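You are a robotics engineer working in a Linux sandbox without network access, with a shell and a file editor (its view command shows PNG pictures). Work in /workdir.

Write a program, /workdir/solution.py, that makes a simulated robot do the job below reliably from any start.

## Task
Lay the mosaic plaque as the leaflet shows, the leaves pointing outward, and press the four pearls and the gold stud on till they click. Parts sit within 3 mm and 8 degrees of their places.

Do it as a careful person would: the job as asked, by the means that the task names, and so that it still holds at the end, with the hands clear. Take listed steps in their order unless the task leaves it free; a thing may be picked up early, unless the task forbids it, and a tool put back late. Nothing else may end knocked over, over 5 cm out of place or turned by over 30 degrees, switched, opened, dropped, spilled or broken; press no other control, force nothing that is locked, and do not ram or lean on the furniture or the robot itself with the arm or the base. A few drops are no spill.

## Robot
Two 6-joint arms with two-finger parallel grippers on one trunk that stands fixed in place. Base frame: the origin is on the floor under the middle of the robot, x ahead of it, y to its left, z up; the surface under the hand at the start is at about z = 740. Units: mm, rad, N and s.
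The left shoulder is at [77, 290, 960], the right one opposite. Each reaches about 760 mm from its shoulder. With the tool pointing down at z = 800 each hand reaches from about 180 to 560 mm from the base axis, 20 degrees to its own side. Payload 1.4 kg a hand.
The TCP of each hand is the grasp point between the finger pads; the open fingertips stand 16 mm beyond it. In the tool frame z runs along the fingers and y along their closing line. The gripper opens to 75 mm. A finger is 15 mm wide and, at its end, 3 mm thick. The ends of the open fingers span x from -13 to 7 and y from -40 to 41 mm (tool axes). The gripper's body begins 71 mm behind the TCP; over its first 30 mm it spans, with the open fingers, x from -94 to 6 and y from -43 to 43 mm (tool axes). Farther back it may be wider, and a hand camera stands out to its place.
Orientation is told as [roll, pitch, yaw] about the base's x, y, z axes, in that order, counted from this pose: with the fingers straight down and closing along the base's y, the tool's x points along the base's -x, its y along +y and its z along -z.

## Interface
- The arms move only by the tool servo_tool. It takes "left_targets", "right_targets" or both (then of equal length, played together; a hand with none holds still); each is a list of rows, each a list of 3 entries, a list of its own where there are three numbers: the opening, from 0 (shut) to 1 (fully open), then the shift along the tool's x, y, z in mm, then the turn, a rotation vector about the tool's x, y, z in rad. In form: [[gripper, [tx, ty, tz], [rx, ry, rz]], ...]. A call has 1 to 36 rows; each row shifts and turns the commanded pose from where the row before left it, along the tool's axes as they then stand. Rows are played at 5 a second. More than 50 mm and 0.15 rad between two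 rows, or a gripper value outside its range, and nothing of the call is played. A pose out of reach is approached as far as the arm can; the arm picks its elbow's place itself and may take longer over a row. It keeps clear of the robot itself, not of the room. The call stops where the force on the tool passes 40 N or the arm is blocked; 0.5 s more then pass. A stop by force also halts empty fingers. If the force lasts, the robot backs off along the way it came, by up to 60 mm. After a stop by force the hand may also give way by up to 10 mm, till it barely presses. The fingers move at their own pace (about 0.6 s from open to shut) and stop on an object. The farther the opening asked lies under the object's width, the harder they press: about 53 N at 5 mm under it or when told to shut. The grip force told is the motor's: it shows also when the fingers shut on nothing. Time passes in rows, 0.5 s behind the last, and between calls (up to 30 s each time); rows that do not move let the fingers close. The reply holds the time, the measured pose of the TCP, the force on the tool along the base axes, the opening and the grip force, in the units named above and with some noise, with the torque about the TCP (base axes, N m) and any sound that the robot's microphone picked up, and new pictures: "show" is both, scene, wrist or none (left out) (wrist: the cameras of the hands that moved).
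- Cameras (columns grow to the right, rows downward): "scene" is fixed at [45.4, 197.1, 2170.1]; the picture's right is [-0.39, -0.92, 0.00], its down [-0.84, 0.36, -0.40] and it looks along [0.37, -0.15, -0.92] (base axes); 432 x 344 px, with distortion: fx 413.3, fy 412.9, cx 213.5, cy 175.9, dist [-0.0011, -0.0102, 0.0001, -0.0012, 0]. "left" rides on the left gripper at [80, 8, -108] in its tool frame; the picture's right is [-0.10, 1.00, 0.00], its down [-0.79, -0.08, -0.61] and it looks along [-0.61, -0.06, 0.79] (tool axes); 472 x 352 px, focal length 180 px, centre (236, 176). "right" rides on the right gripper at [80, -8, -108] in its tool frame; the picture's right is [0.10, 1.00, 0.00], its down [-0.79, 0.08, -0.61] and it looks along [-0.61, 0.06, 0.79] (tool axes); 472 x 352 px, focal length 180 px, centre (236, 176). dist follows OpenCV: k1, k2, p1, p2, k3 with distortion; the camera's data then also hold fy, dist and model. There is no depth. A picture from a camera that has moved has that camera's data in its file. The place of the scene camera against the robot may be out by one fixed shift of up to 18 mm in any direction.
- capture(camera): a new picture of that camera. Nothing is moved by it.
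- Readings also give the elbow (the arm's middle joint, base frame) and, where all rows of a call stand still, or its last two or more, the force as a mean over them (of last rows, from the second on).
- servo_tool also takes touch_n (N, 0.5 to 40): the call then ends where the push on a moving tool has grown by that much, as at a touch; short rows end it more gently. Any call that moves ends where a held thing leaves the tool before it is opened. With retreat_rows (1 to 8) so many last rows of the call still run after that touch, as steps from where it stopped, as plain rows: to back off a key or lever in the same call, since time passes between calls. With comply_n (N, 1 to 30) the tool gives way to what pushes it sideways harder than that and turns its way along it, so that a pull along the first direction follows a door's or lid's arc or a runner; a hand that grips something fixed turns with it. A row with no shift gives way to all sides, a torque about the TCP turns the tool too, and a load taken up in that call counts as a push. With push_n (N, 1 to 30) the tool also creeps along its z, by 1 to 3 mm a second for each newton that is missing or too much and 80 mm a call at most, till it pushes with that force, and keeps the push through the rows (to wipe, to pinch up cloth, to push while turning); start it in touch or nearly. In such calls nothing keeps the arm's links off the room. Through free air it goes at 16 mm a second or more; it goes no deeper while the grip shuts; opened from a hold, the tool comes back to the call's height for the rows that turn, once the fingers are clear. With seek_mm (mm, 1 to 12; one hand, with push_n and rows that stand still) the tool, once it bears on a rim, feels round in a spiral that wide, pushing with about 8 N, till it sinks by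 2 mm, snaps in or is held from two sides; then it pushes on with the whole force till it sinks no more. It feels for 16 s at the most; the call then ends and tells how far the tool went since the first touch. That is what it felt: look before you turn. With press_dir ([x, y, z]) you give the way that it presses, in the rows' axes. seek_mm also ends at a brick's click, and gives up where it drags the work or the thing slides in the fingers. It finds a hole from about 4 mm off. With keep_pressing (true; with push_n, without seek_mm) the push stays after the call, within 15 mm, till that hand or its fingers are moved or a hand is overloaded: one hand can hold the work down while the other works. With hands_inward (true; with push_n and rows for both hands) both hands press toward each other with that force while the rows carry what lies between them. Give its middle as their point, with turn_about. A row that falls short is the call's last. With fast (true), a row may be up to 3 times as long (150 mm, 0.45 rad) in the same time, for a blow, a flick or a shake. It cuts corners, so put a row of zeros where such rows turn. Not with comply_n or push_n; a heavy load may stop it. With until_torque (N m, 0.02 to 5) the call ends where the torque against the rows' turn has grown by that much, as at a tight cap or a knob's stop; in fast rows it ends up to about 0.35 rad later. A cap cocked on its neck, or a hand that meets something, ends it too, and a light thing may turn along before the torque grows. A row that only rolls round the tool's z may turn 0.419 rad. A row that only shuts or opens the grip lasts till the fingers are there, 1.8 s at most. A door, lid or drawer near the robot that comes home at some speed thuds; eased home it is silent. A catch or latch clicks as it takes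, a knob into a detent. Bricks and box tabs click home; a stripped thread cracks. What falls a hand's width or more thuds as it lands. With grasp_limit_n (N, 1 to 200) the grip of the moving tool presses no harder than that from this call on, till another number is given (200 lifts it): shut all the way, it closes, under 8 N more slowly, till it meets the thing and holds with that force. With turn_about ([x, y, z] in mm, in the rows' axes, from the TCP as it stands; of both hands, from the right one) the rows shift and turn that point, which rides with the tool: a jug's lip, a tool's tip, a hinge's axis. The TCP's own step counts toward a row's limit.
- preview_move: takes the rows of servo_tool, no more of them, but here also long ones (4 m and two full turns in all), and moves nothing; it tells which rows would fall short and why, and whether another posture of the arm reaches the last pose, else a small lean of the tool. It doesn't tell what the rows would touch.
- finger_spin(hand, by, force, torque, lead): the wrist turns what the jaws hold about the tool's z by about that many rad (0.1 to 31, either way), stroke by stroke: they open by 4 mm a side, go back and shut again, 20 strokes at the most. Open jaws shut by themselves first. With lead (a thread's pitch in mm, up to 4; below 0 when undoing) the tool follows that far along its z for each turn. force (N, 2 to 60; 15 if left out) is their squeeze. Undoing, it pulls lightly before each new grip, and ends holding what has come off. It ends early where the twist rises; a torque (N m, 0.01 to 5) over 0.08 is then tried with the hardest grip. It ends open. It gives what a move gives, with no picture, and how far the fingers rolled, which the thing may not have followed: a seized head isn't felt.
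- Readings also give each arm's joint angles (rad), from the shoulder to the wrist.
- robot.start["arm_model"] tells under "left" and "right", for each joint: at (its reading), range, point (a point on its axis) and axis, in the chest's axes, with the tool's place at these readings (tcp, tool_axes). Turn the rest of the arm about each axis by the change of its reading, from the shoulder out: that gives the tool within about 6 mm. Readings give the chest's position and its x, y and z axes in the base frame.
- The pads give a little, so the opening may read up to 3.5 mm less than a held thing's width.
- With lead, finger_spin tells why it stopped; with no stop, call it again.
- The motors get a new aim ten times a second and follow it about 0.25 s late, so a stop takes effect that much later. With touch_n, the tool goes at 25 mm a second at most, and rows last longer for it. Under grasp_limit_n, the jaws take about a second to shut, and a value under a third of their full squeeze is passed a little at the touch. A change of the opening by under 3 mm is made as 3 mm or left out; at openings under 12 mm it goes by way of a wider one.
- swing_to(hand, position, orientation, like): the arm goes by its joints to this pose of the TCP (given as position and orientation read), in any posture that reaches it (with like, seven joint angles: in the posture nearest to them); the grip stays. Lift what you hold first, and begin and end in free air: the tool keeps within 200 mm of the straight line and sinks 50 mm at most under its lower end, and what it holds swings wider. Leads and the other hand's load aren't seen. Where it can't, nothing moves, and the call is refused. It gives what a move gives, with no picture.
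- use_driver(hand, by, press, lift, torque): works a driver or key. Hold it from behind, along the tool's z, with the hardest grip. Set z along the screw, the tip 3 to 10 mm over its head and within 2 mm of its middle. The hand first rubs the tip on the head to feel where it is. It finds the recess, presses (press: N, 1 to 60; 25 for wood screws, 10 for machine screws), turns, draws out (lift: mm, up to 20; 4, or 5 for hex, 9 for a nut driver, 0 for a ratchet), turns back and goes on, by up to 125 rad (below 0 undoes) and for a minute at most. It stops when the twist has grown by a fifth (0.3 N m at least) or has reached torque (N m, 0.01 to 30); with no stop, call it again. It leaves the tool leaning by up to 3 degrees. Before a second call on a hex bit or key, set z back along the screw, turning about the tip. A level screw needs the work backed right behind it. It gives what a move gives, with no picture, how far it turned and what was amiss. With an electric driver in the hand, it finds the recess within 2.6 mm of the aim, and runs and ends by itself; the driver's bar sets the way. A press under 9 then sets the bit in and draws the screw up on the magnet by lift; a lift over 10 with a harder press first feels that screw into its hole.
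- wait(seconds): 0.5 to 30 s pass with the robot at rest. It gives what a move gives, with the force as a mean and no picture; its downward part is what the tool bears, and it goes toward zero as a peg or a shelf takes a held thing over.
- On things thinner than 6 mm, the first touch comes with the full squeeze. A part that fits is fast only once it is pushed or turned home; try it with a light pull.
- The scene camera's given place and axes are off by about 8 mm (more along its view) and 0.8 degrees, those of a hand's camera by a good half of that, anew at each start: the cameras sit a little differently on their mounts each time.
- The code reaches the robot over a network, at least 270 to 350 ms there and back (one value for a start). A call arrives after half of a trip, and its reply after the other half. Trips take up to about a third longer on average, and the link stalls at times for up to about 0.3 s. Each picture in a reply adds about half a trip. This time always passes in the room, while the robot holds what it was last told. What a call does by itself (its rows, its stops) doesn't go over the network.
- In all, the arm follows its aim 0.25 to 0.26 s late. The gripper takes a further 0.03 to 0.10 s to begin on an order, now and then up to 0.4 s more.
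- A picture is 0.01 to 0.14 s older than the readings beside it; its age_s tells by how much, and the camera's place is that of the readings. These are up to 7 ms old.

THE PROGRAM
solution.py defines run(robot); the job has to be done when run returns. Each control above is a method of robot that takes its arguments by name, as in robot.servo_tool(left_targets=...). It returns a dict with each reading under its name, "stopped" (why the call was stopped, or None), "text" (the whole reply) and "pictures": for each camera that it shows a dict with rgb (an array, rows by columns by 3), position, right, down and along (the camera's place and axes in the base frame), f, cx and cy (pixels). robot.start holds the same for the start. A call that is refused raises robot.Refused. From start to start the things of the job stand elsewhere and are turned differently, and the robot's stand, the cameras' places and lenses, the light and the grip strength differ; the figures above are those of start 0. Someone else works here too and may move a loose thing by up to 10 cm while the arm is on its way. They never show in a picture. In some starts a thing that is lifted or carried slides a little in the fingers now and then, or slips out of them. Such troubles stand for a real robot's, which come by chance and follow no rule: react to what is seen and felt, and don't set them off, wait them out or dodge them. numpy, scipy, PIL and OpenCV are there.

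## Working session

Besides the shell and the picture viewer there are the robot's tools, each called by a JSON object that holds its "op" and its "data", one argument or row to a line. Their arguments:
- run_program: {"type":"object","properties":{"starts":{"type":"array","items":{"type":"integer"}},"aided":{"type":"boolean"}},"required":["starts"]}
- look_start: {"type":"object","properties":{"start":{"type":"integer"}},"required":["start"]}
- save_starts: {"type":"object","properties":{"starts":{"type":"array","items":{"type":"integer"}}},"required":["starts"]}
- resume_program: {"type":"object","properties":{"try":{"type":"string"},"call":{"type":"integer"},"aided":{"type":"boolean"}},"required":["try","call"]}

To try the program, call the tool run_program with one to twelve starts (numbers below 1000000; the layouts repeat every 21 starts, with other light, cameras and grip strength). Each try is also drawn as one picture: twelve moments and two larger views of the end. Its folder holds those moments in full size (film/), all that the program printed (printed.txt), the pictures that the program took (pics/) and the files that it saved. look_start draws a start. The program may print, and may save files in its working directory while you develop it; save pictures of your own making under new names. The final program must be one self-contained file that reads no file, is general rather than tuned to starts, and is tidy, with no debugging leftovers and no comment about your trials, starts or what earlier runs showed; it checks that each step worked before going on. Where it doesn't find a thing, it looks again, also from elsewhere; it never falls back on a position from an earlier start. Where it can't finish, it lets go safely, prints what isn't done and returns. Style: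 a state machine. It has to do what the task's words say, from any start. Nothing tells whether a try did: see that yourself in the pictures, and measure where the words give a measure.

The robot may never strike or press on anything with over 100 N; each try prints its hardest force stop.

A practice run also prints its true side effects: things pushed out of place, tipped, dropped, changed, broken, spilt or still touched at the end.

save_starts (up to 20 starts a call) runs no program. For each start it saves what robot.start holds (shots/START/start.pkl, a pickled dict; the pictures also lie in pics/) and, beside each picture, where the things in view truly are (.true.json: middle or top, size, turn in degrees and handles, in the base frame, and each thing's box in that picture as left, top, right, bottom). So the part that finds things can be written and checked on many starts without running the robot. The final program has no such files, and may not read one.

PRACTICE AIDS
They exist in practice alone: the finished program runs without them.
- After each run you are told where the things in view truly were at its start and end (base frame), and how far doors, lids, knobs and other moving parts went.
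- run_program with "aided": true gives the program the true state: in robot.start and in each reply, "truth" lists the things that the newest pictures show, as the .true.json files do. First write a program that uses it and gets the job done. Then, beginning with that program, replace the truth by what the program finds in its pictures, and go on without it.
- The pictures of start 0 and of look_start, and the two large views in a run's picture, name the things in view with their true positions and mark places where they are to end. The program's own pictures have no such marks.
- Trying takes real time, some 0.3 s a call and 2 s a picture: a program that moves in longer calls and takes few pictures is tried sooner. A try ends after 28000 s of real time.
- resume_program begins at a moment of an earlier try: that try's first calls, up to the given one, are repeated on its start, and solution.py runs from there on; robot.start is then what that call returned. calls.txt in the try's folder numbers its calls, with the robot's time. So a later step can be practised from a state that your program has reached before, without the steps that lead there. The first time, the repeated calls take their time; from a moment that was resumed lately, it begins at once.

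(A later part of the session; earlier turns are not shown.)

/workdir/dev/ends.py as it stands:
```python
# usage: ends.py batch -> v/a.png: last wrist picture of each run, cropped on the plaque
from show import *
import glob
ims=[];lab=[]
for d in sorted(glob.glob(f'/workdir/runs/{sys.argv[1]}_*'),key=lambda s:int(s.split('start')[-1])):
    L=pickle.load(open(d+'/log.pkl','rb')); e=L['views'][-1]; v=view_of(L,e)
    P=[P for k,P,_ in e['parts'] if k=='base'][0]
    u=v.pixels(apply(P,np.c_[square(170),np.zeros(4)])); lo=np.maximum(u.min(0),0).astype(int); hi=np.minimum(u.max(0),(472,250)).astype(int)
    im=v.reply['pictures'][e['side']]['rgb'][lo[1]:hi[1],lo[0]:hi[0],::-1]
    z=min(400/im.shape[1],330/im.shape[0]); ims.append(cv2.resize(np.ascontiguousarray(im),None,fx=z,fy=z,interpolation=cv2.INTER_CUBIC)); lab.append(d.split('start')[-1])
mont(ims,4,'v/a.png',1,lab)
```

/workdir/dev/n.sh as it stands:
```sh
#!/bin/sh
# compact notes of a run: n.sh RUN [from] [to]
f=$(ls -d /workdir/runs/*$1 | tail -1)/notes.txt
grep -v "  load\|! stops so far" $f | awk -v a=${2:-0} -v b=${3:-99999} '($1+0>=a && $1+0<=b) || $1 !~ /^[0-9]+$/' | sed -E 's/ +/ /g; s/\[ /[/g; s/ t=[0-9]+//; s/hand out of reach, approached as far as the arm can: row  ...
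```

View /workdir/v/a.png

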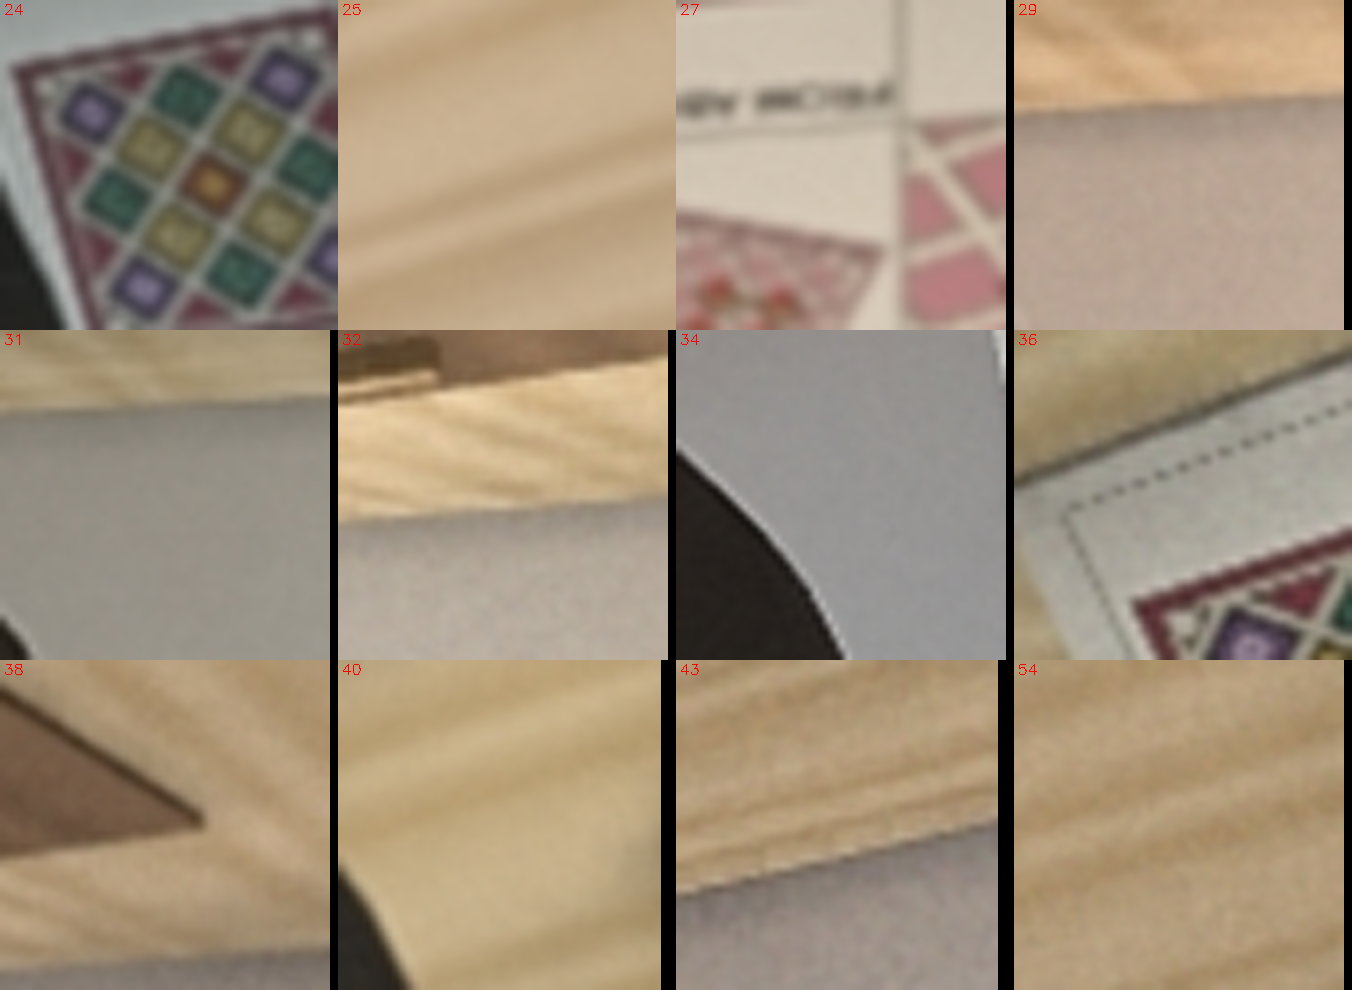

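```bash
cd /workdir; cat src/a_math.py src/b_shape.py src/b2_parts.py src/c_fit.py
```

```text
import copy

import cv2
import numpy as np
from scipy.spatial.transform import Rotation

cv2.setNumThreads(1)

# ---------------------------------------------------------------------------
# Poses: 4 x 4 matrices, in mm and rad
# ---------------------------------------------------------------------------

UP = np.array([0.0, 0.0, 1.0])
DOWN_AXES = np.diag([-1.0, 1.0, -1.0])
HEADINGS = np.arange(32) * np.pi / 16


def rotation(vector):
    return cv2.Rodrigues(np.asarray(vector, float))[0]


def rotation_vector(matrix):
    return Rotation.from_matrix(matrix[:3, :3]).as_rotvec()


def pose(position=(0, 0, 0), axes=np.eye(3)):
    result = np.eye(4)
    result[:3, :3], result[:3, 3] = axes, position
    return result


def flat_pose(x, y, z, yaw=0.0):
    return pose((x, y, z), rotation(UP * yaw))


def step_pose(step):
    """The pose of a small step: three shifts, then a rotation vector."""
    return pose(step[:3], rotation(step[3:6]))


def pose_step(transform):
    return np.r_[transform[:3, 3], rotation_vector(transform)]


def inverse(transform):
    return pose(-transform[:3, :3].T @ transform[:3, 3], transform[:3, :3].T)


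def apply(transform, points):
    return np.asarray(points, float) @ transform[:3, :3].T + transform[:3, 3]


def apply_each(transforms, points):
    return points @ np.swapaxes(transforms[..., :3, :3], -1, -2) + transforms[..., None, :3, 3]


def yaw_of(transform):
    return np.arctan2(transform[1, 0], transform[0, 0])


def tilt_of(transform):
    return np.arccos(np.clip(transform[2, 2], -1, 1))


def wrap(angle, period=2 * np.pi):
    return (angle + period / 2) % period - period / 2


def unit(vector):
    return vector / (np.linalg.norm(vector, axis=-1, keepdims=True) + 1e-12)


def twist_map(place):
    """The matrix that turns a small step in a pose's axes into a shift and a turn about the origin."""
    result = np.kron(np.eye(2), place[:3, :3])
    result[:3, 3:] = np.cross(place[:3, 3], place[:3, :3].T).T
    return result

# ---------------------------------------------------------------------------
# Shapes of the parts
# ---------------------------------------------------------------------------

class Shape:
    """Coloured faces, with points along their edges for matching against a picture."""

    def __init__(self, spacing, wall_shade=0.6):
        self.spacing, self.wall_shade = spacing, wall_shade
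        self.vertices, self.faces, self.paints = [], [], {}
        self.emphasis = np.eye(3, dtype=np.float32)

    def face(self, outlines, normal, colour, layer, surface=None):
        """Faces of one surface blend into each other; higher layers hide lower ones."""
        loops = []
        for outline in outlines:
            loops.append(len(self.vertices) + np.arange(len(outline)))
            self.vertices.extend(outline)
        rise = int(round(2.4 * normal[2]))
        sector = int(round(np.arctan2(normal[1], normal[0]) / (np.pi / 4))) % 8 if normal[2] < 0.95 else -1
        shade = self.wall_shade + (1 - self.wall_shade) * max(rise, 0) / 2
        paint = self.paints.setdefault((colour, sector, rise), (len(self.paints), np.array(colour) * shade))[0]
        self.faces.append((loops, normal, paint, layer, surface or ("own", len(self.faces))))

    def decal(self, outlines, z, colour, layer):
        self.face([np.c_[o, np.full(len(o), z)] for o in outlines], UP, colour, layer)

    def prism(self, outlines, bottom, top, colour, layer, top_layer=None):
        """The first outline is the outer one, the others are holes; all run anticlockwise."""
        for index, outline in enumerate(outlines):
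            surface = ("wall", len(self.faces))
            for a, b in zip(outline, np.roll(outline, -1, 0)):
                normal = unit(np.array([b[1] - a[1], a[0] - b[0], 0])) * (-1 if index else 1)
                self.face([[(*a, bottom), (*b, bottom), (*b, top), (*a, top)]], normal, colour, layer, surface)
        self.decal(outlines, top, colour, top_layer or layer + 1)

    def lathe(self, profile, colour, layer, centre=(0, 0), sides=20):
        """A round body, from (radius, height) pairs that run from its foot to its top."""
        surface = ("lathe", len(self.faces))
        ring = circle(1, sides)
        for (r0, z0), (r1, z1) in zip(profile, profile[1:]):
            for a, b in zip(ring, np.roll(ring, -1, 0)):
                normal = unit(np.r_[unit(a + b) * (z1 - z0), r0 - r1])
                corners = [(*(centre + a * r0), z0), (*(centre + b * r0), z0),
                           (*(centre + b * r1), z1), (*(centre + a * r1), z1)]
                self.face([corners], normal, colour, layer, surface)

    def finish(self):
        self.vertices = np.array(self.vertices, float)
        self.middle = (self.vertices.min(0) + self.vertices.max(0)) / 2
        self.radius = np.linalg.norm(self.vertices - self.middle, axis=1).max()
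        self.loops = [f[0] for f in self.faces]
        self.normals = np.array([f[1] for f in self.faces])
        self.paint = np.array([f[2] for f in self.faces])
        self.layer = np.array([f[3] for f in self.faces])
        surfaces = {}
        self.surface = np.array([surfaces.setdefault(f[4], len(surfaces)) for f in self.faces])
        self.middles = np.array([self.vertices[loops[0]].mean(0) for loops in self.loops])
        self.colours = np.array([colour for _, colour in self.paints.values()])
        edges = np.array([(a, b, face) for face, loops in enumerate(self.loops)
                          for loop in loops for a, b in zip(loop, np.roll(loop, -1))])
        spans = self.vertices[edges[:, 1]] - self.vertices[edges[:, 0]]
        lengths = np.linalg.norm(spans, axis=1)
        counts = np.ceil(lengths / self.spacing - 1e-6).astype(int)
        owner = np.repeat(np.arange(len(edges)), counts)
        share = np.concatenate([(np.arange(n) + 0.5) / n for n in counts if n])
        self.edge_ends, self.edge_share = edges[owner, :2], share
        self.edge_points = self.vertices[edges[owner, 0]] + spans[owner] * share[:, None]
        self.edge_spans = spans[owner] / counts[owner, None]
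        self.edge_face = edges[owner, 2]
        return self


def circle(radius, sides=20):
    angles = np.arange(sides) * 2 * np.pi / sides
    return radius * np.c_[np.cos(angles), np.sin(angles)]


def square(side):
    return side / 2 * np.array([(1.0, 1), (-1, 1), (-1, -1), (1, -1)])


def diamond(side):
    return circle(side / np.sqrt(2), 4)


def quarter_turns(outline):
    return [np.asarray(outline, float) @ rotation(UP * k * np.pi / 2)[:2, :2].T for k in range(4)]


def flower(petals, reach, radius, steps):
    """The outline of overlapping round petals whose middles lie at the given reach."""
    half = np.pi / petals
    notch = reach * np.cos(half) + np.sqrt(radius ** 2 - (reach * np.sin(half)) ** 2)
    spread = np.arctan2(notch * np.sin(half), notch * np.cos(half) - reach)
    arc = np.linspace(-spread, spread, steps + 1)[:-1]
    petal = reach + radius * np.exp(1j * arc)
    points = np.concatenate([petal * np.exp(2j * half * k) for k in range(petals)])
    return np.c_[points.real, points.imag]



TABLE = 740.0
BOARD = 8.0
BASE_HEIGHT, BASE_SIDE = 18.0, 203.0
PEG_REACH, PEG_RADIUS, PEG_HEIGHT = 82.0, 2.4, 12.0
LATTICE_SIDE, LATTICE_HEIGHT = 184.0, 5.0
CELL_STEP, CELL_SIDE = 29.7, 34.85
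TILE_SIDE, PLATE_HEIGHT, KNOB_HEIGHT = 34.0, 4.6, 15.9
CAP_RADII, CAP_SHOULDER, CAP_HEIGHT, HOLE_RADIUS = {"pearl": 8.0, "stud": 9.6}, 10.0, 15.2, 2.65
CAP_MIDDLE = CAP_HEIGHT / 2 * UP
# A cap rests on its foot, on its wall, on the flank of its dome, or on the top of it; it topples at the brinks between.
CAP_TILTS, CAP_BRINKS = np.radians([0, 90, 121, 180]), np.radians([48, 103, 135])

TILE_COLOURS = {"pegged": ((220, 105, 85), (245, 210, 185)), "daisy": ((215, 190, 70), (238, 238, 215)),
                "leaf": ((65, 150, 140), (160, 215, 170)), "clover": ((150, 110, 185), (228, 210, 235))}
CAP_COLOURS = {"pearl": (200, 195, 185), "stud": (175, 130, 40)}
CELLS = {"pegged": np.zeros((1, 2)), "daisy": square(2 * CELL_STEP),
         "leaf": circle(2 * CELL_STEP, 4), "clover": square(4 * CELL_STEP)}
PEGS = square(2 * PEG_REACH)
PLATES = ("base", "lattice")


def add_peg(shape, centre, bottom, top):
    profile = [(PEG_RADIUS, bottom), (PEG_RADIUS, top - 1), (PEG_RADIUS - 1, top), (0, top)]
    shape.lathe(profile, CAP_COLOURS["stud"], 8, centre, 10)


def base_shape(pegs_from):
    """The base has its origin on its top face; all other parts have theirs on their underside."""
    shape = Shape(2.5)
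    shape.prism([square(BASE_SIDE)], -14.4, 0, (205, 90, 125), -2)
    for centre in PEGS:
        add_peg(shape, centre, pegs_from, PEG_HEIGHT)
    return shape.finish()


def lattice_shape():
    holes = [diamond(CELL_SIDE) + centre for centres in CELLS.values() for centre in centres]
    tip, frame = 3 * CELL_STEP - CELL_SIDE / np.sqrt(2), 85.9
    for y in (-CELL_STEP, CELL_STEP):
        holes += quarter_turns([(tip, y), (frame, y - frame + tip), (frame, y + frame - tip)])
    notch = np.array([(frame, 67.6), (frame, 75.6), (82, 74.5), (78, 75.5)])
    holes += quarter_turns(notch) + quarter_turns(notch[::-1, ::-1])
    holes += [circle(3, 12) + centre for centre in PEGS]
    corner = LATTICE_SIDE / 2 - 3 + circle(3, 12)[:4]
    shape = Shape(2.5, 0.4)
    shape.prism([np.concatenate(quarter_turns(corner))] + holes, 0, LATTICE_HEIGHT, (235, 233, 220), 0, 4)
    return shape.finish()


def leaf_outline():
    """The leaf points along +x."""
    half = np.array([(18, 0), (12, 3.2), (6, 5.9), (2, 7.4), (-3, 7.9), (-7, 7.05), (-10, 5.7), (-13, 2.5), (-15.2, 0)])
    return np.r_[half, half[-2:0:-1] * (1, -1)]


KNOBS = {"pegged": circle(9.9), "daisy": flower(8, 6.7, 3.35, 4), "leaf": leaf_outline(), "clover": flower(4, 5.05, 5.1, 7)}


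def tile_shape(kind, plate_from=0):
    plate, knob = TILE_COLOURS[kind]
    shape = Shape(1.2)
    if plate_from < PLATE_HEIGHT:
        shape.prism([diamond(TILE_SIDE)], plate_from, PLATE_HEIGHT, plate, 1)
    else:
        shape.decal([diamond(TILE_SIDE)], PLATE_HEIGHT, plate, 2)
    shape.decal([diamond(30.75), diamond(28.35)], PLATE_HEIGHT, tuple(np.add(knob, 1)), 3)
    shape.prism([KNOBS[kind]], PLATE_HEIGHT, KNOB_HEIGHT, knob, 5)
    if kind == "pegged":
        add_peg(shape, (0, 0), KNOB_HEIGHT, KNOB_HEIGHT + 7)
    elif kind == "daisy":
        shape.decal([circle(3.55, 12)], KNOB_HEIGHT, (225, 150, 45), 7)
    elif kind == "clover":
        shape.decal([circle(2.2, 10)], KNOB_HEIGHT, plate, 7)
    else:
        vein = np.array([(-0.55, 0), (4.85, -4.85), (5.4, -4.3), (0.55, 0), (5.4, 4.3), (4.85, 4.85)])
        for outline in [square(1) * (27.3, 0.8) + (0.45, 0)] + [vein + (x, 0) for x in (-9, -4, 1)]:
            shape.decal([outline], KNOB_HEIGHT, (90, 140, 110), 7)
    return shape.finish()


def cap_shape(kind):
    shape, radius = Shape(1.2, 0.75), CAP_RADII[kind]
    dome = [(radius * np.cos(a), CAP_SHOULDER + (CAP_HEIGHT - CAP_SHOULDER) * np.sin(a) ** 1.7)
            for a in np.radians([0, 25, 45, 67, 90])]
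    shape.lathe([(0, 0), (radius, 0)] + dome, CAP_COLOURS[kind], 9, sides=24)
    shape.face([np.c_[circle(HOLE_RADIUS, 12), np.zeros(12)]], -UP, (35, 28, 20), 10)
    # On a glossy dome the hue tells more than the brightness.
    hue = unit(np.array(CAP_COLOURS[kind]) ** 1.5)
    shape.emphasis = (1.5 * np.eye(3) - 0.9 * np.outer(hue, hue)).astype(np.float32)
    return shape.finish()


SHAPES = {"base": base_shape(0), "lattice": lattice_shape(),
          **{kind: tile_shape(kind) for kind in TILE_COLOURS}, **{kind: cap_shape(kind) for kind in CAP_COLOURS}}
COVERED_BASE = base_shape(LATTICE_HEIGHT)
TILE_TOPS = {kind: tile_shape(kind, PLATE_HEIGHT) for kind in TILE_COLOURS}

# Cross sections of a finger in tool axes: z, the near and the far x, the outer and the inner y beyond the gap.
FINGER_SECTIONS = ((16, 6.35, -4.37, 2.66, 0), (5, 6.68, -15.27, 4.37, 0.1), (-11.76, 7.11, -29.88, 7.09, 0.92),
                   (-35, 7.47, -50.84, 16.56, 2.39), (-62, 8.0, -81.3, 27.1, 3.5))


def finger_rings(gap):
    return np.array([[[(x, side * (gap / 2 + y), z) for x, y in ((near, inner), (near, outer), (far, outer), (far, inner))]
                      for z, near, far, outer, inner in FINGER_SECTIONS] for side in (-1, 1)])


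def finger_shape(gap):
    shape = Shape(1.5, 1.0)
    for rings in finger_rings(gap):
        for a, b in zip(rings, rings[1:]):
            for k in range(4):
                corners = np.array([a[k - 1], a[k], b[k], b[k - 1]])
                normal = unit(np.cross(corners[2] - corners[0], corners[3] - corners[1]))
                normal *= np.sign(normal @ (corners.mean(0) - (a + b).mean(0) / 2))
                shape.face([corners], normal, (45, 43, 40), 0, "finger")
    return shape.finish()

# ---------------------------------------------------------------------------
# Fitting shapes to a picture
# ---------------------------------------------------------------------------

GAMMA = 1.5
BLUR = 0.8
NEAR = 15.0


def linear_light(rgb):
    return 160 * (rgb / 160) ** GAMMA


class View:
    """A hand camera's picture, with the camera's pose and a mask of what the hand hides."""

    def __init__(self, picture, camera, tint=1.0):
        self.rgb = (np.asarray(picture["rgb"]) / tint).astype(np.float32)
        self.light = linear_light(self.rgb)
        self.focal = float(picture["f"])
        self.centre = np.array([picture["cx"], picture["cy"]]) - 0.5
        self.size = np.array(self.rgb.shape[1::-1])
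        self.camera = camera
        self.hidden = np.zeros(self.rgb.shape[:2], np.uint8)

    def pixels(self, local):
        return local[..., :2] / np.maximum(local[..., 2:], 1e-3) * self.focal + self.centre

    def project(self, points):
        return self.pixels(apply(inverse(self.camera), points))

    def rays(self, pixels):
        flat = (np.asarray(pixels, float) - self.centre) / self.focal
        return np.concatenate([flat, np.ones(flat.shape[:-1] + (1,))], -1) @ self.camera[:3, :3].T

    def on_plane(self, pixels, z):
        rays = self.rays(pixels)
        return self.camera[:3, 3] + rays * (z - self.camera[2, 3]) / np.minimum(rays[..., 2:], -1e-3)

    def shows(self, points, margin=3):
        local = apply(inverse(self.camera), np.atleast_2d(points))
        pixels = self.pixels(local)
        inside = (local[:, 2] > NEAR) & np.all((pixels > margin) & (pixels < self.size - 1 - margin), 1)
        at = np.clip(np.round(pixels), 0, self.size - 1).astype(int)
        return inside & (self.hidden[at[:, 1], at[:, 0]] == 0)


def clip_near(loop):
    kept = []
    for a, b in zip(loop, np.roll(loop, -1, 0)):
        if a[2] >= NEAR:
            kept.append(a)
        if (a[2] >= NEAR) != (b[2] >= NEAR):
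            kept.append(a + (b - a) * (NEAR - a[2]) / (b[2] - a[2]))
    return np.array(kept).reshape(-1, 3)


class Sketch:
    """An enlarged drawing of a part of the picture that tells which face lies at each point."""

    def __init__(self, view, bodies, low, high):
        self.low = low
        self.zoom = float(np.clip(1100 / np.sqrt(np.prod(high - low)), 3, 12))
        self.image = np.zeros((np.ceil((high - low) * self.zoom).astype(int) + 1)[::-1], np.uint16)
        queue, outlines, first_paint, first_surface, colours = [], [], 1, 1, [np.zeros((1, 3))]
        for index, (shape, place, rank) in enumerate(bodies):
            relative = inverse(view.camera) @ place
            local = apply(relative, shape.vertices)
            flat = self.fixed(view.pixels(local))
            outlines.append((local, flat, local[:, 2].min() < NEAR))
            sight = shape.middles - inverse(relative)[:3, 3]
            distance = np.linalg.norm(sight, axis=1)
            for face in np.flatnonzero(np.sum(sight * shape.normals, 1) < 0):
                queue.append((rank, shape.layer[face], -distance[face], index, face,
                              first_paint + shape.paint[face], first_surface + shape.surface[face]))
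            first_paint += len(shape.colours)
            first_surface += shape.surface.max() + 1
            colours.append(shape.colours)
        queue.sort()
        self.number = [np.zeros(len(body[0].loops), int) for body in bodies]
        for number, (_, _, _, index, face, _, _) in enumerate(queue, 1):
            self.number[index][face] = number
            local, flat, close = outlines[index]
            loops = bodies[index][0].loops[face]
            if close:
                loops = [self.fixed(view.pixels(clip_near(local[loop]))) for loop in loops]
            else:
                loops = [flat[loop] for loop in loops]
            loops = [loop for loop in loops if len(loop) > 2]
            if loops:
                cv2.fillPoly(self.image, loops, number, shift=3)
        self.body = np.array([-1] + [entry[3] for entry in queue])
        self.paint = np.array([0] + [entry[5] for entry in queue])
        self.surface = np.array([0] + [entry[6] for entry in queue])
        self.colours = linear_light(np.concatenate(colours))

    def fixed(self, pixels):
        return np.round(np.clip((pixels - self.low) * self.zoom, -6e4, 6e4) * 8).astype(np.int32)

    def faces_at(self, pixels):
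        at = np.round((pixels - self.low) * self.zoom).astype(int)
        return self.image[np.clip(at[..., 1], 0, self.image.shape[0] - 1),
                          np.clip(at[..., 0], 0, self.image.shape[1] - 1)]


def visible_edges(view, bodies, active, margin, most):
    """Edge points of the active bodies that the picture should show, with their normals in it."""
    found = []
    for index in range(active):
        shape, place, _ = bodies[index]
        points = apply(place, shape.edge_points)
        chosen = np.flatnonzero(view.shows(points))
        pixels = view.project(points[chosen])
        along = view.project(points[chosen] + shape.edge_spans[chosen] @ place[:3, :3].T * 0.1) - pixels
        found.append((np.full(len(chosen), index), chosen, points[chosen], pixels, along * 10))
    body, sample, points, pixels, along = (np.concatenate(part) for part in zip(*found))
    if len(pixels) < 6:
        return None
    sketch = Sketch(view, bodies, pixels.min(0) - margin, pixels.max(0) + margin)
    own = np.concatenate([sketch.number[i][bodies[i][0].edge_face[f[1]]] for i, f in enumerate(found)])
    normals = unit(along[:, ::-1] * (1, -1))
    sides = np.array([sketch.faces_at(pixels + normals * side * 1.6 / sketch.zoom) for side in (-1, 1)])
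    inner, outer = sides.max(0), sides.min(0)
    seen = np.flatnonzero((own > 0) & (inner >= own) & (outer < own) & (sketch.surface[inner] == sketch.surface[own])
                          & (sketch.surface[outer] != sketch.surface[own]))
    if len(seen) < 6:
        return None
    run = np.cumsum(np.linalg.norm(along[seen], axis=1))
    seen = seen[np.unique(np.floor(run / max(1.5, run[-1] / most)), return_index=True)[1]]
    return sketch, body[seen], sample[seen], points[seen], pixels[seen], normals[seen]


def match_edges(view, bodies, active, scale, search, most=450):
    """Slide the expected colours across each edge till they match the picture.

    bodies holds (shape, pose, painting rank); edges are taken from the first `active` of them.
    """
    half, step = 6, 0.5 * scale
    edges = visible_edges(view, bodies, active, 6 * scale, most)
    if edges is None:
        return None
    sketch, body, sample, points, pixels, normals = edges
    count = len(pixels)
    across = np.arange(-half, half + 1) * step
    fine = (np.arange(-44, 44) + 0.5) * step / 4
    spread = np.exp(-0.5 * ((across[:, None] - fine) / np.hypot(BLUR, 0.8 * (scale - 1))) ** 2)
    spread = (spread / spread.sum(1, keepdims=True)).astype(np.float32)
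    used, paint = np.unique(np.r_[0, sketch.paint[sketch.faces_at(
        pixels[:, None] + normals[:, None] * fine[:, None])].ravel()], return_inverse=True)
    cover = spread @ np.eye(len(used), dtype=np.float32)[paint[1:].reshape(count, -1)]
    backdrop, cover = cover[..., 0], cover[..., 1:]

    reach = int(np.ceil(search / step))
    line = np.arange(-half - reach, half + reach + 1) * step
    where = (pixels[:, None] + normals[:, None] * line[:, None]).astype(np.float32)
    image = view.light if scale == 1 else cv2.GaussianBlur(view.light, (0, 0), 0.8 * (scale - 1))
    profile = cv2.remap(image, where, None, cv2.INTER_LINEAR, borderMode=cv2.BORDER_REPLICATE)
    profile = profile @ bodies[0][0].emphasis
    covered = cv2.remap(view.hidden, where, None, cv2.INTER_NEAREST, borderValue=1)[:, reach:-reach] > 0
    weight = (np.cos(np.linspace(-1.25, 1.25, len(across))) ** 2 * ~covered).astype(np.float32)
    weight /= weight.sum(1, keepdims=True) + 1e-6
    windows = np.lib.stride_tricks.sliding_window_view(profile, len(across), 1)

    def without_backdrop(values):
        share = (weight * backdrop)[:, None] @ values / (np.sum(weight * backdrop ** 2, 1) + 1e-4)[:, None, None]
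        return values - backdrop[..., None] * share

    nominal = sketch.colours[used[1:]].astype(np.float32) @ bodies[0][0].emphasis
    colours, trust = nominal, np.ones(count, np.float32)
    design = without_backdrop(cover)
    best = np.full(count, reach)
    for attempt in range(2):
        if attempt or search < 2:
            seen = without_backdrop(windows[np.arange(count), best].transpose(0, 2, 1))
            weighted = (design * (weight * trust[:, None])[..., None]).reshape(-1, len(nominal))
            normal = weighted.T @ design.reshape(-1, len(nominal))
            right = weighted.T @ seen.reshape(-1, 3)
            prior = nominal * np.clip(np.sum(nominal * right, 0) / (np.sum(nominal * (normal @ nominal), 0) + 1), 0.4, 2)
            hold = 0.1 if search < 2 else 2.0
            colours = np.linalg.solve(normal + hold * np.eye(len(nominal)), right + hold * prior).astype(np.float32)
        expected = design @ colours
        energy = np.einsum("nt,ntc->n", weight, expected ** 2)[:, None]
        power = np.einsum("nsct,nt->ns", windows ** 2, weight)
        behind = np.einsum("nsct,nt->nsc", windows, weight * backdrop)
        agreement = np.einsum("nsct,ntc->ns", windows, expected * weight[..., None])
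        stiff = 0.02 * energy + 1
        cost = (power - np.sum(behind ** 2, 2) / (np.sum(weight * backdrop ** 2, 1)[:, None] + 1e-4)
                - (agreement + stiff) ** 2 / (energy + stiff) + stiff)
        contrast = power - np.sum(np.einsum("nsct,nt->nsc", windows, weight) ** 2, 2)
        misfit = (np.maximum(cost, 0) + 40) / (contrast + 40)
        best = np.argmin(misfit + 0.15 * (np.arange(-reach, reach + 1) / reach) ** 2 * (search >= 2), 1)
        best = np.clip(best, 1, 2 * reach - 1)
        before, at, after = (misfit[np.arange(count), best + k] for k in (-1, 0, 1))
        trust = (np.clip(1 - at / 0.7, 0, 1) ** 2).astype(np.float32)
    bend = np.maximum(before + after - 2 * at, 1e-6)
    offset = (best - reach + np.clip((before - after) / (2 * bend), -1, 1)) * step
    sigma = scale * np.sqrt(0.1 ** 2 + 0.06 * at / bend)
    good = (at < 0.6) & (at <= np.minimum(before, after)) & (covered.mean(1) < 0.3)
    return dict(body=body, sample=sample, points=points, pixels=pixels, normals=normals,
                offset=offset, sigma=sigma, good=good, misfit=at, open=covered.mean(1) < 0.3)


def edge_jacobian(view, place, points, normals):
    """How edge points move along their normals when the body takes a step in its own axes."""
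    local = apply(inverse(view.camera), points)
    pull = np.c_[normals, -np.sum(normals * local[:, :2], 1) / local[:, 2]] * view.focal / local[:, 2:]
    pull = pull @ view.camera[:3, :3].T @ place[:3, :3]
    return np.c_[pull, np.cross(apply(inverse(place), points), pull)]


class Fit:
    """A fitted pose, with the picture's information and remaining pull on it, and how well the edges agree."""

    def __init__(self, place, information=np.zeros((6, 6)), pull=np.zeros(6), score=0.0, count=0, misfit=1.0):
        self.pose, self.information, self.pull = place, information, pull
        self.score, self.count, self.misfit = score, count, misfit


COARSE = ((2, 7), (1.5, 4), (1, 2.5), (1, 1.5), (1, 1.5))
FINE = ((1, 3), (1, 1.5), (1, 1.5))
WIDE = ((4, 22), (4, 14), (3, 9)) + COARSE


def fit_pose(sights, guess, slack, stages=FINE, others=(), rank=1, prior=None):
    """Refine a body's pose in one or more (view, shape) pairs.

    slack holds how far the pose may be off the prior (or the guess), in the body's axes: three shifts
    and three turns, or their covariance. others are (shape, pose, rank) of the things around it.
    """
    place = guess
    prior = guess if prior is None else prior
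    stiffness = np.linalg.inv(np.diag(np.square(slack)) if np.ndim(slack) == 1 else slack)
    for scale, search in stages:
        matches = [(view, match_edges(view, [(shape, place, rank), *others], 1, scale, search))
                   for view, shape in sights]
        matches = [(view, m) for view, m in matches if m is not None]
        if not matches:
            return Fit(guess)
        jacobian = np.concatenate([edge_jacobian(view, place, m["points"], m["normals"]) for view, m in matches])
        offset, sigma, good, misfit, exposed = (np.concatenate([m[key] for _, m in matches])
                                                for key in ("offset", "sigma", "good", "misfit", "open"))
        away = pose_step(inverse(prior) @ place)
        step = np.zeros(6)
        for width in np.geomspace(search, 0.45 * scale, 6):
            rest = offset - jacobian @ step
            weight = good / (1 + (rest / width) ** 2) ** 2 / (2 * sigma) ** 2
            information = jacobian.T @ (jacobian * weight[:, None])
            step = np.linalg.solve(information + stiffness, jacobian.T @ (weight * offset) - stiffness @ away)
        place = place @ step_pose(step)
    agree = good & (np.abs(offset - jacobian @ step) < 0.7)
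    total = max(exposed.sum(), 1)
    return Fit(place, information, stiffness @ (away + step), agree.sum() / total, int(agree.sum()),
               np.where(agree, misfit, 0.7)[exposed].sum() / total)
```

```bash
cd /workdir/dev; sed -i 's/u=v.pixels(apply(P,np.c_\[square(170),np.zeros(4)\]))/u=v.project(apply(P,np.c_[square(190),np.full(4,10)]))/' ends.py; python3 ends.py 025
```

```text
(no output)
```

View /workdir/v/a.png

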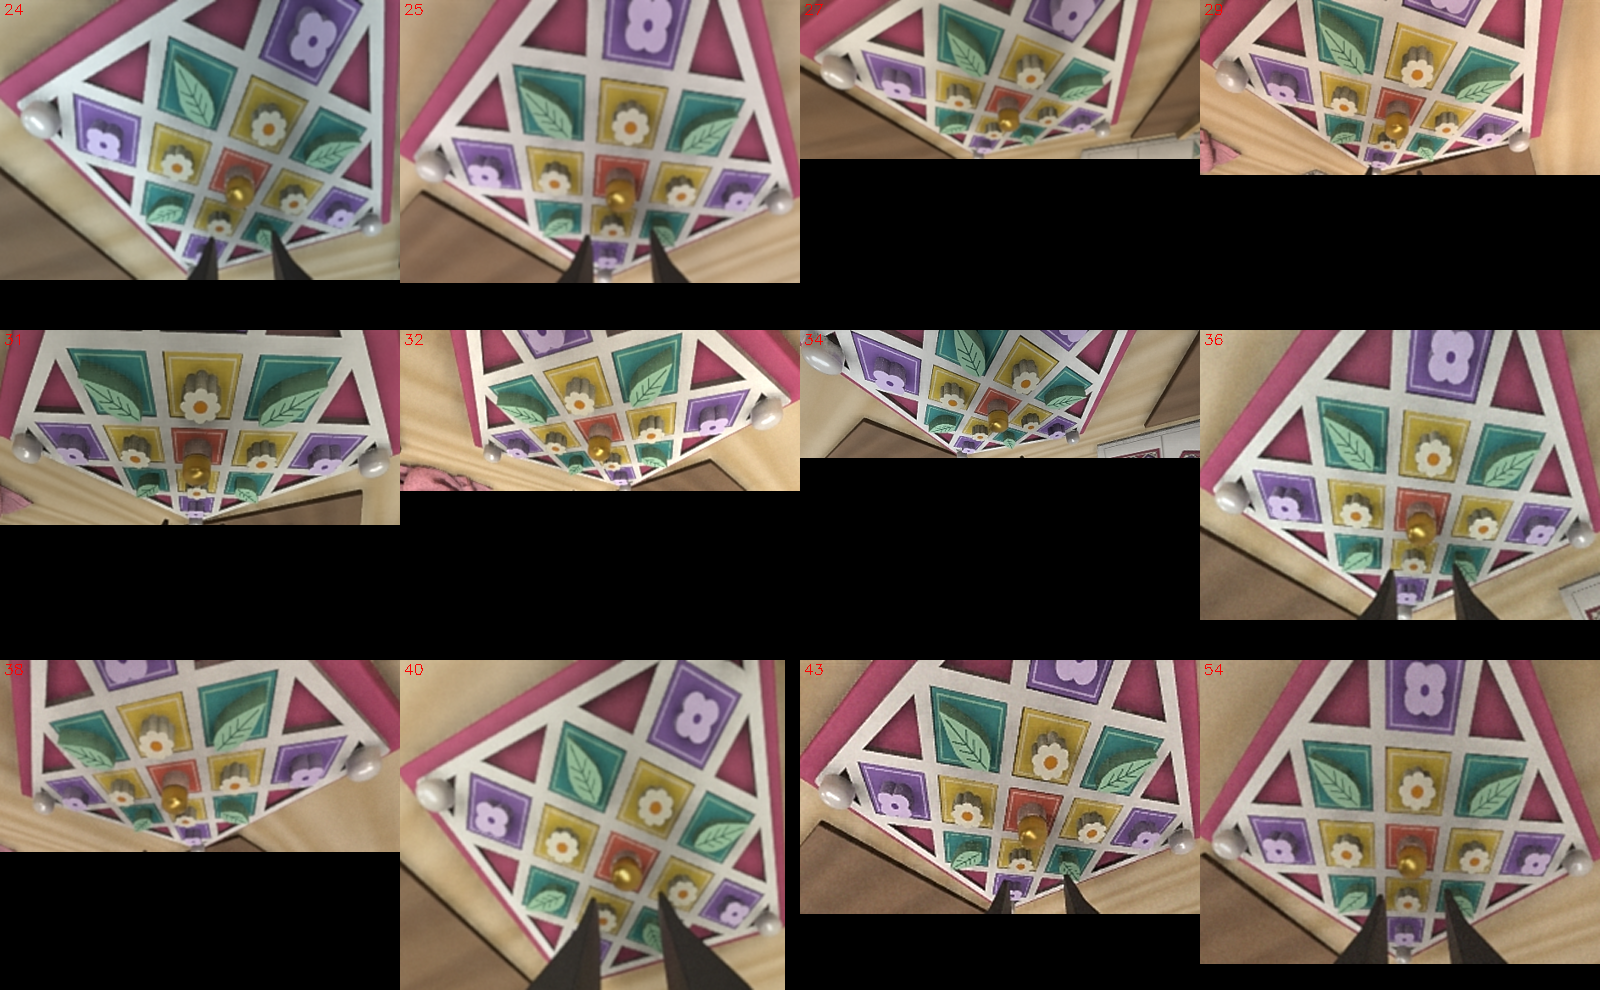

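```bash
cd /workdir; W=420 dev/n.sh 025_start24 215; echo; W=420 dev/n.sh 025_start43 195
```

```text
 {215 sits cl 1 90/88 z-1.4 t1}
215 clover: approa<215 grasp<216 carry<218 insert<220 {221 lower 0 [-0.8 0.5 4.3 -0.3]} {224 lower 1 [-1. 0.9 3.3 0.4]} {227 lower 2 [-0.3 0.1 3.4 -1.1]} {230 lower 3 [0.6 -1.2 -0.3 -0.2]} releas<230 {231 sits cl 1 87/85 z-0.5 t1}
231 clover: inspec<231 {232 sits pe 1 90/89 z-0.7 t1} {232 sits da 1 90/88 z1.3 t1} {232 sits da 1 93/95 z1.2 t1} {232 sits da 1 86/86 z0.9 t1} {232 sits da 1 94/97 z0.8 t1} {232 sits le 1 90/88 z0.3 t2} {232 sits le 1 93/94 z0.5 t1} {232 sits le 1 92/90 z1.2 t2} {232 sits le 1 95/95 z0.5 t1} {232 sits cl 1 83/88 z0.5 t2} {232 sits cl 1 79/79 z-0.6 t3} {232 sits cl 1 95/95 z-1.3 t1} {233 sits cl 1 92/91 z0.2 t1}
233 stud: approa>234
236 stud: approa<237
238 stud: approa<238 grasp<239 {242 PRINT grasp: the fingers do not get down beside the stud} recove<242
244 stud: approa<244 grasp<245 {248 PRINT grasp: the fingers do not get down beside the stud} recove<248
250 stud: approa<250 grasp<251 {254 PRINT grasp: the fingers do not get down beside the stud} recove<254
256 stud: approa>257 {258 ! right (row 14: joint 4 at its end (1 is at the shoulder); short by 23.0 mm and 0.052 rad)} {258 PRINT approach: the right arm stopped: out of reach} recove>258
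259 stud: approa>259 grasp>260 {263 PRINT grasp: the fingers do not get down beside the stud} recove>263
265 stud: approa<266 grasp<267 {270 PRINT grasp: the fingers do not get down beside the stud} recove<270
272 stud: approa>273 grasp>275 {278 PRINT grasp: the fingers do not get down beside the stud} recove>278
280 stud: approa<281 grasp<282 {285 PRINT grasp: the stud has gone out of sight} recove<285
287 stud: approa<287 grasp<289 carry<291 set_do<291
295 stud: find_d<295
295 stud: approa<295
296 stud: approa<296 grasp<297 carry<299 set_do<299
302 stud: find_d<302
303 stud: approa>304
306 stud: approa>306 grasp>307 carry>309 set_do>309
312 stud: find_d>312
312 stud: approa>312 grasp>313 carry>315 set_do>315
318 stud: find_d>318
318 stud: approa>318
319 stud: approa>319
320 stud: approa<321
322 stud: approa>323 grasp>324 carry>326 set_do>326
329 stud: find_d>329
329 stud: approa<330 grasp<332 carry<334 insert<335 {337 lower 0 [-0.6 -0.1 1.1 -0. ]} press<337 {338 ! heard: snap} releas<339
340 stud: finish<340 {341 PRINT The plaque is laid.} {341 PRINT calls 341 views 240 cpu 122}


 {195 sits cl 1 88/89 z0.0 t1}
195 clover: approa>195 grasp>196 carry>198 set_do>198
202 clover: find_d>202
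202 clover: approa<203 grasp<204 carry<206 insert<207 {208 lower 0 [-0.1 0.3 0.3 -0.2]} releas<208 {209 sits cl 1 88/85 z-0.3 t1}
209 clover: inspec<209 {210 sits pe 1 87/88 z-0.5 t1} {210 sits da 1 91/93 z-0.1 t0} {210 sits da 1 87/88 z0.6 t1} {210 sits da 1 89/90 z0.8 t1} {210 sits da 1 89/86 z1.8 t1} {210 sits le 1 88/87 z1.8 t1} {210 sits le 1 87/86 z0.5 t1} {210 sits le 1 94/93 z-0.3 t1} {210 sits le 0 75/72 z3.1 t1} {210 sits cl 1 83/75 z-0.1 t1} {210 sits cl 1 91/89 z-0.2 t1} {210 sits cl 1 89/87 z1.7 t1} {211 sits le 1 89/89 z-0.2 t0} {
211 stud: approa>212 grasp>214 {217 PRINT grasp: the fingers do not get down beside the stud} recove>217
219 stud: approa>219 grasp>220 {223 PRINT grasp: the fingers do not get down beside the stud} recove>223
225 stud: approa>225 grasp>226 {229 PRINT grasp: the fingers do not get down beside the stud} recove>229
231 stud: approa>231 grasp>232 {235 PRINT grasp: the fingers do not get down beside the stud} recove>235
237 stud: approa>237 grasp>238 {241 PRINT grasp: the fingers do not get down beside the stud} recove>241
243 stud: approa>243 grasp>244 carry>246 set_do>246
250 stud: find_d>250
250 stud: approa>250 grasp>251 carry>253 set_do>253
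256 stud: find_d>256
256 stud: approa<257
258 stud: approa>259
260 stud: approa<261
262 stud: approa<262 grasp<263 carry<265 insert<266 {268 lower 0 [0.1 -0.3 0.8 -0.1]} press<268 {269 ! heard: snap} releas<270
271 stud: finish<271 {272 PRINT The plaque is laid.} {272 PRINT calls 272 views 204 cpu 95}
```

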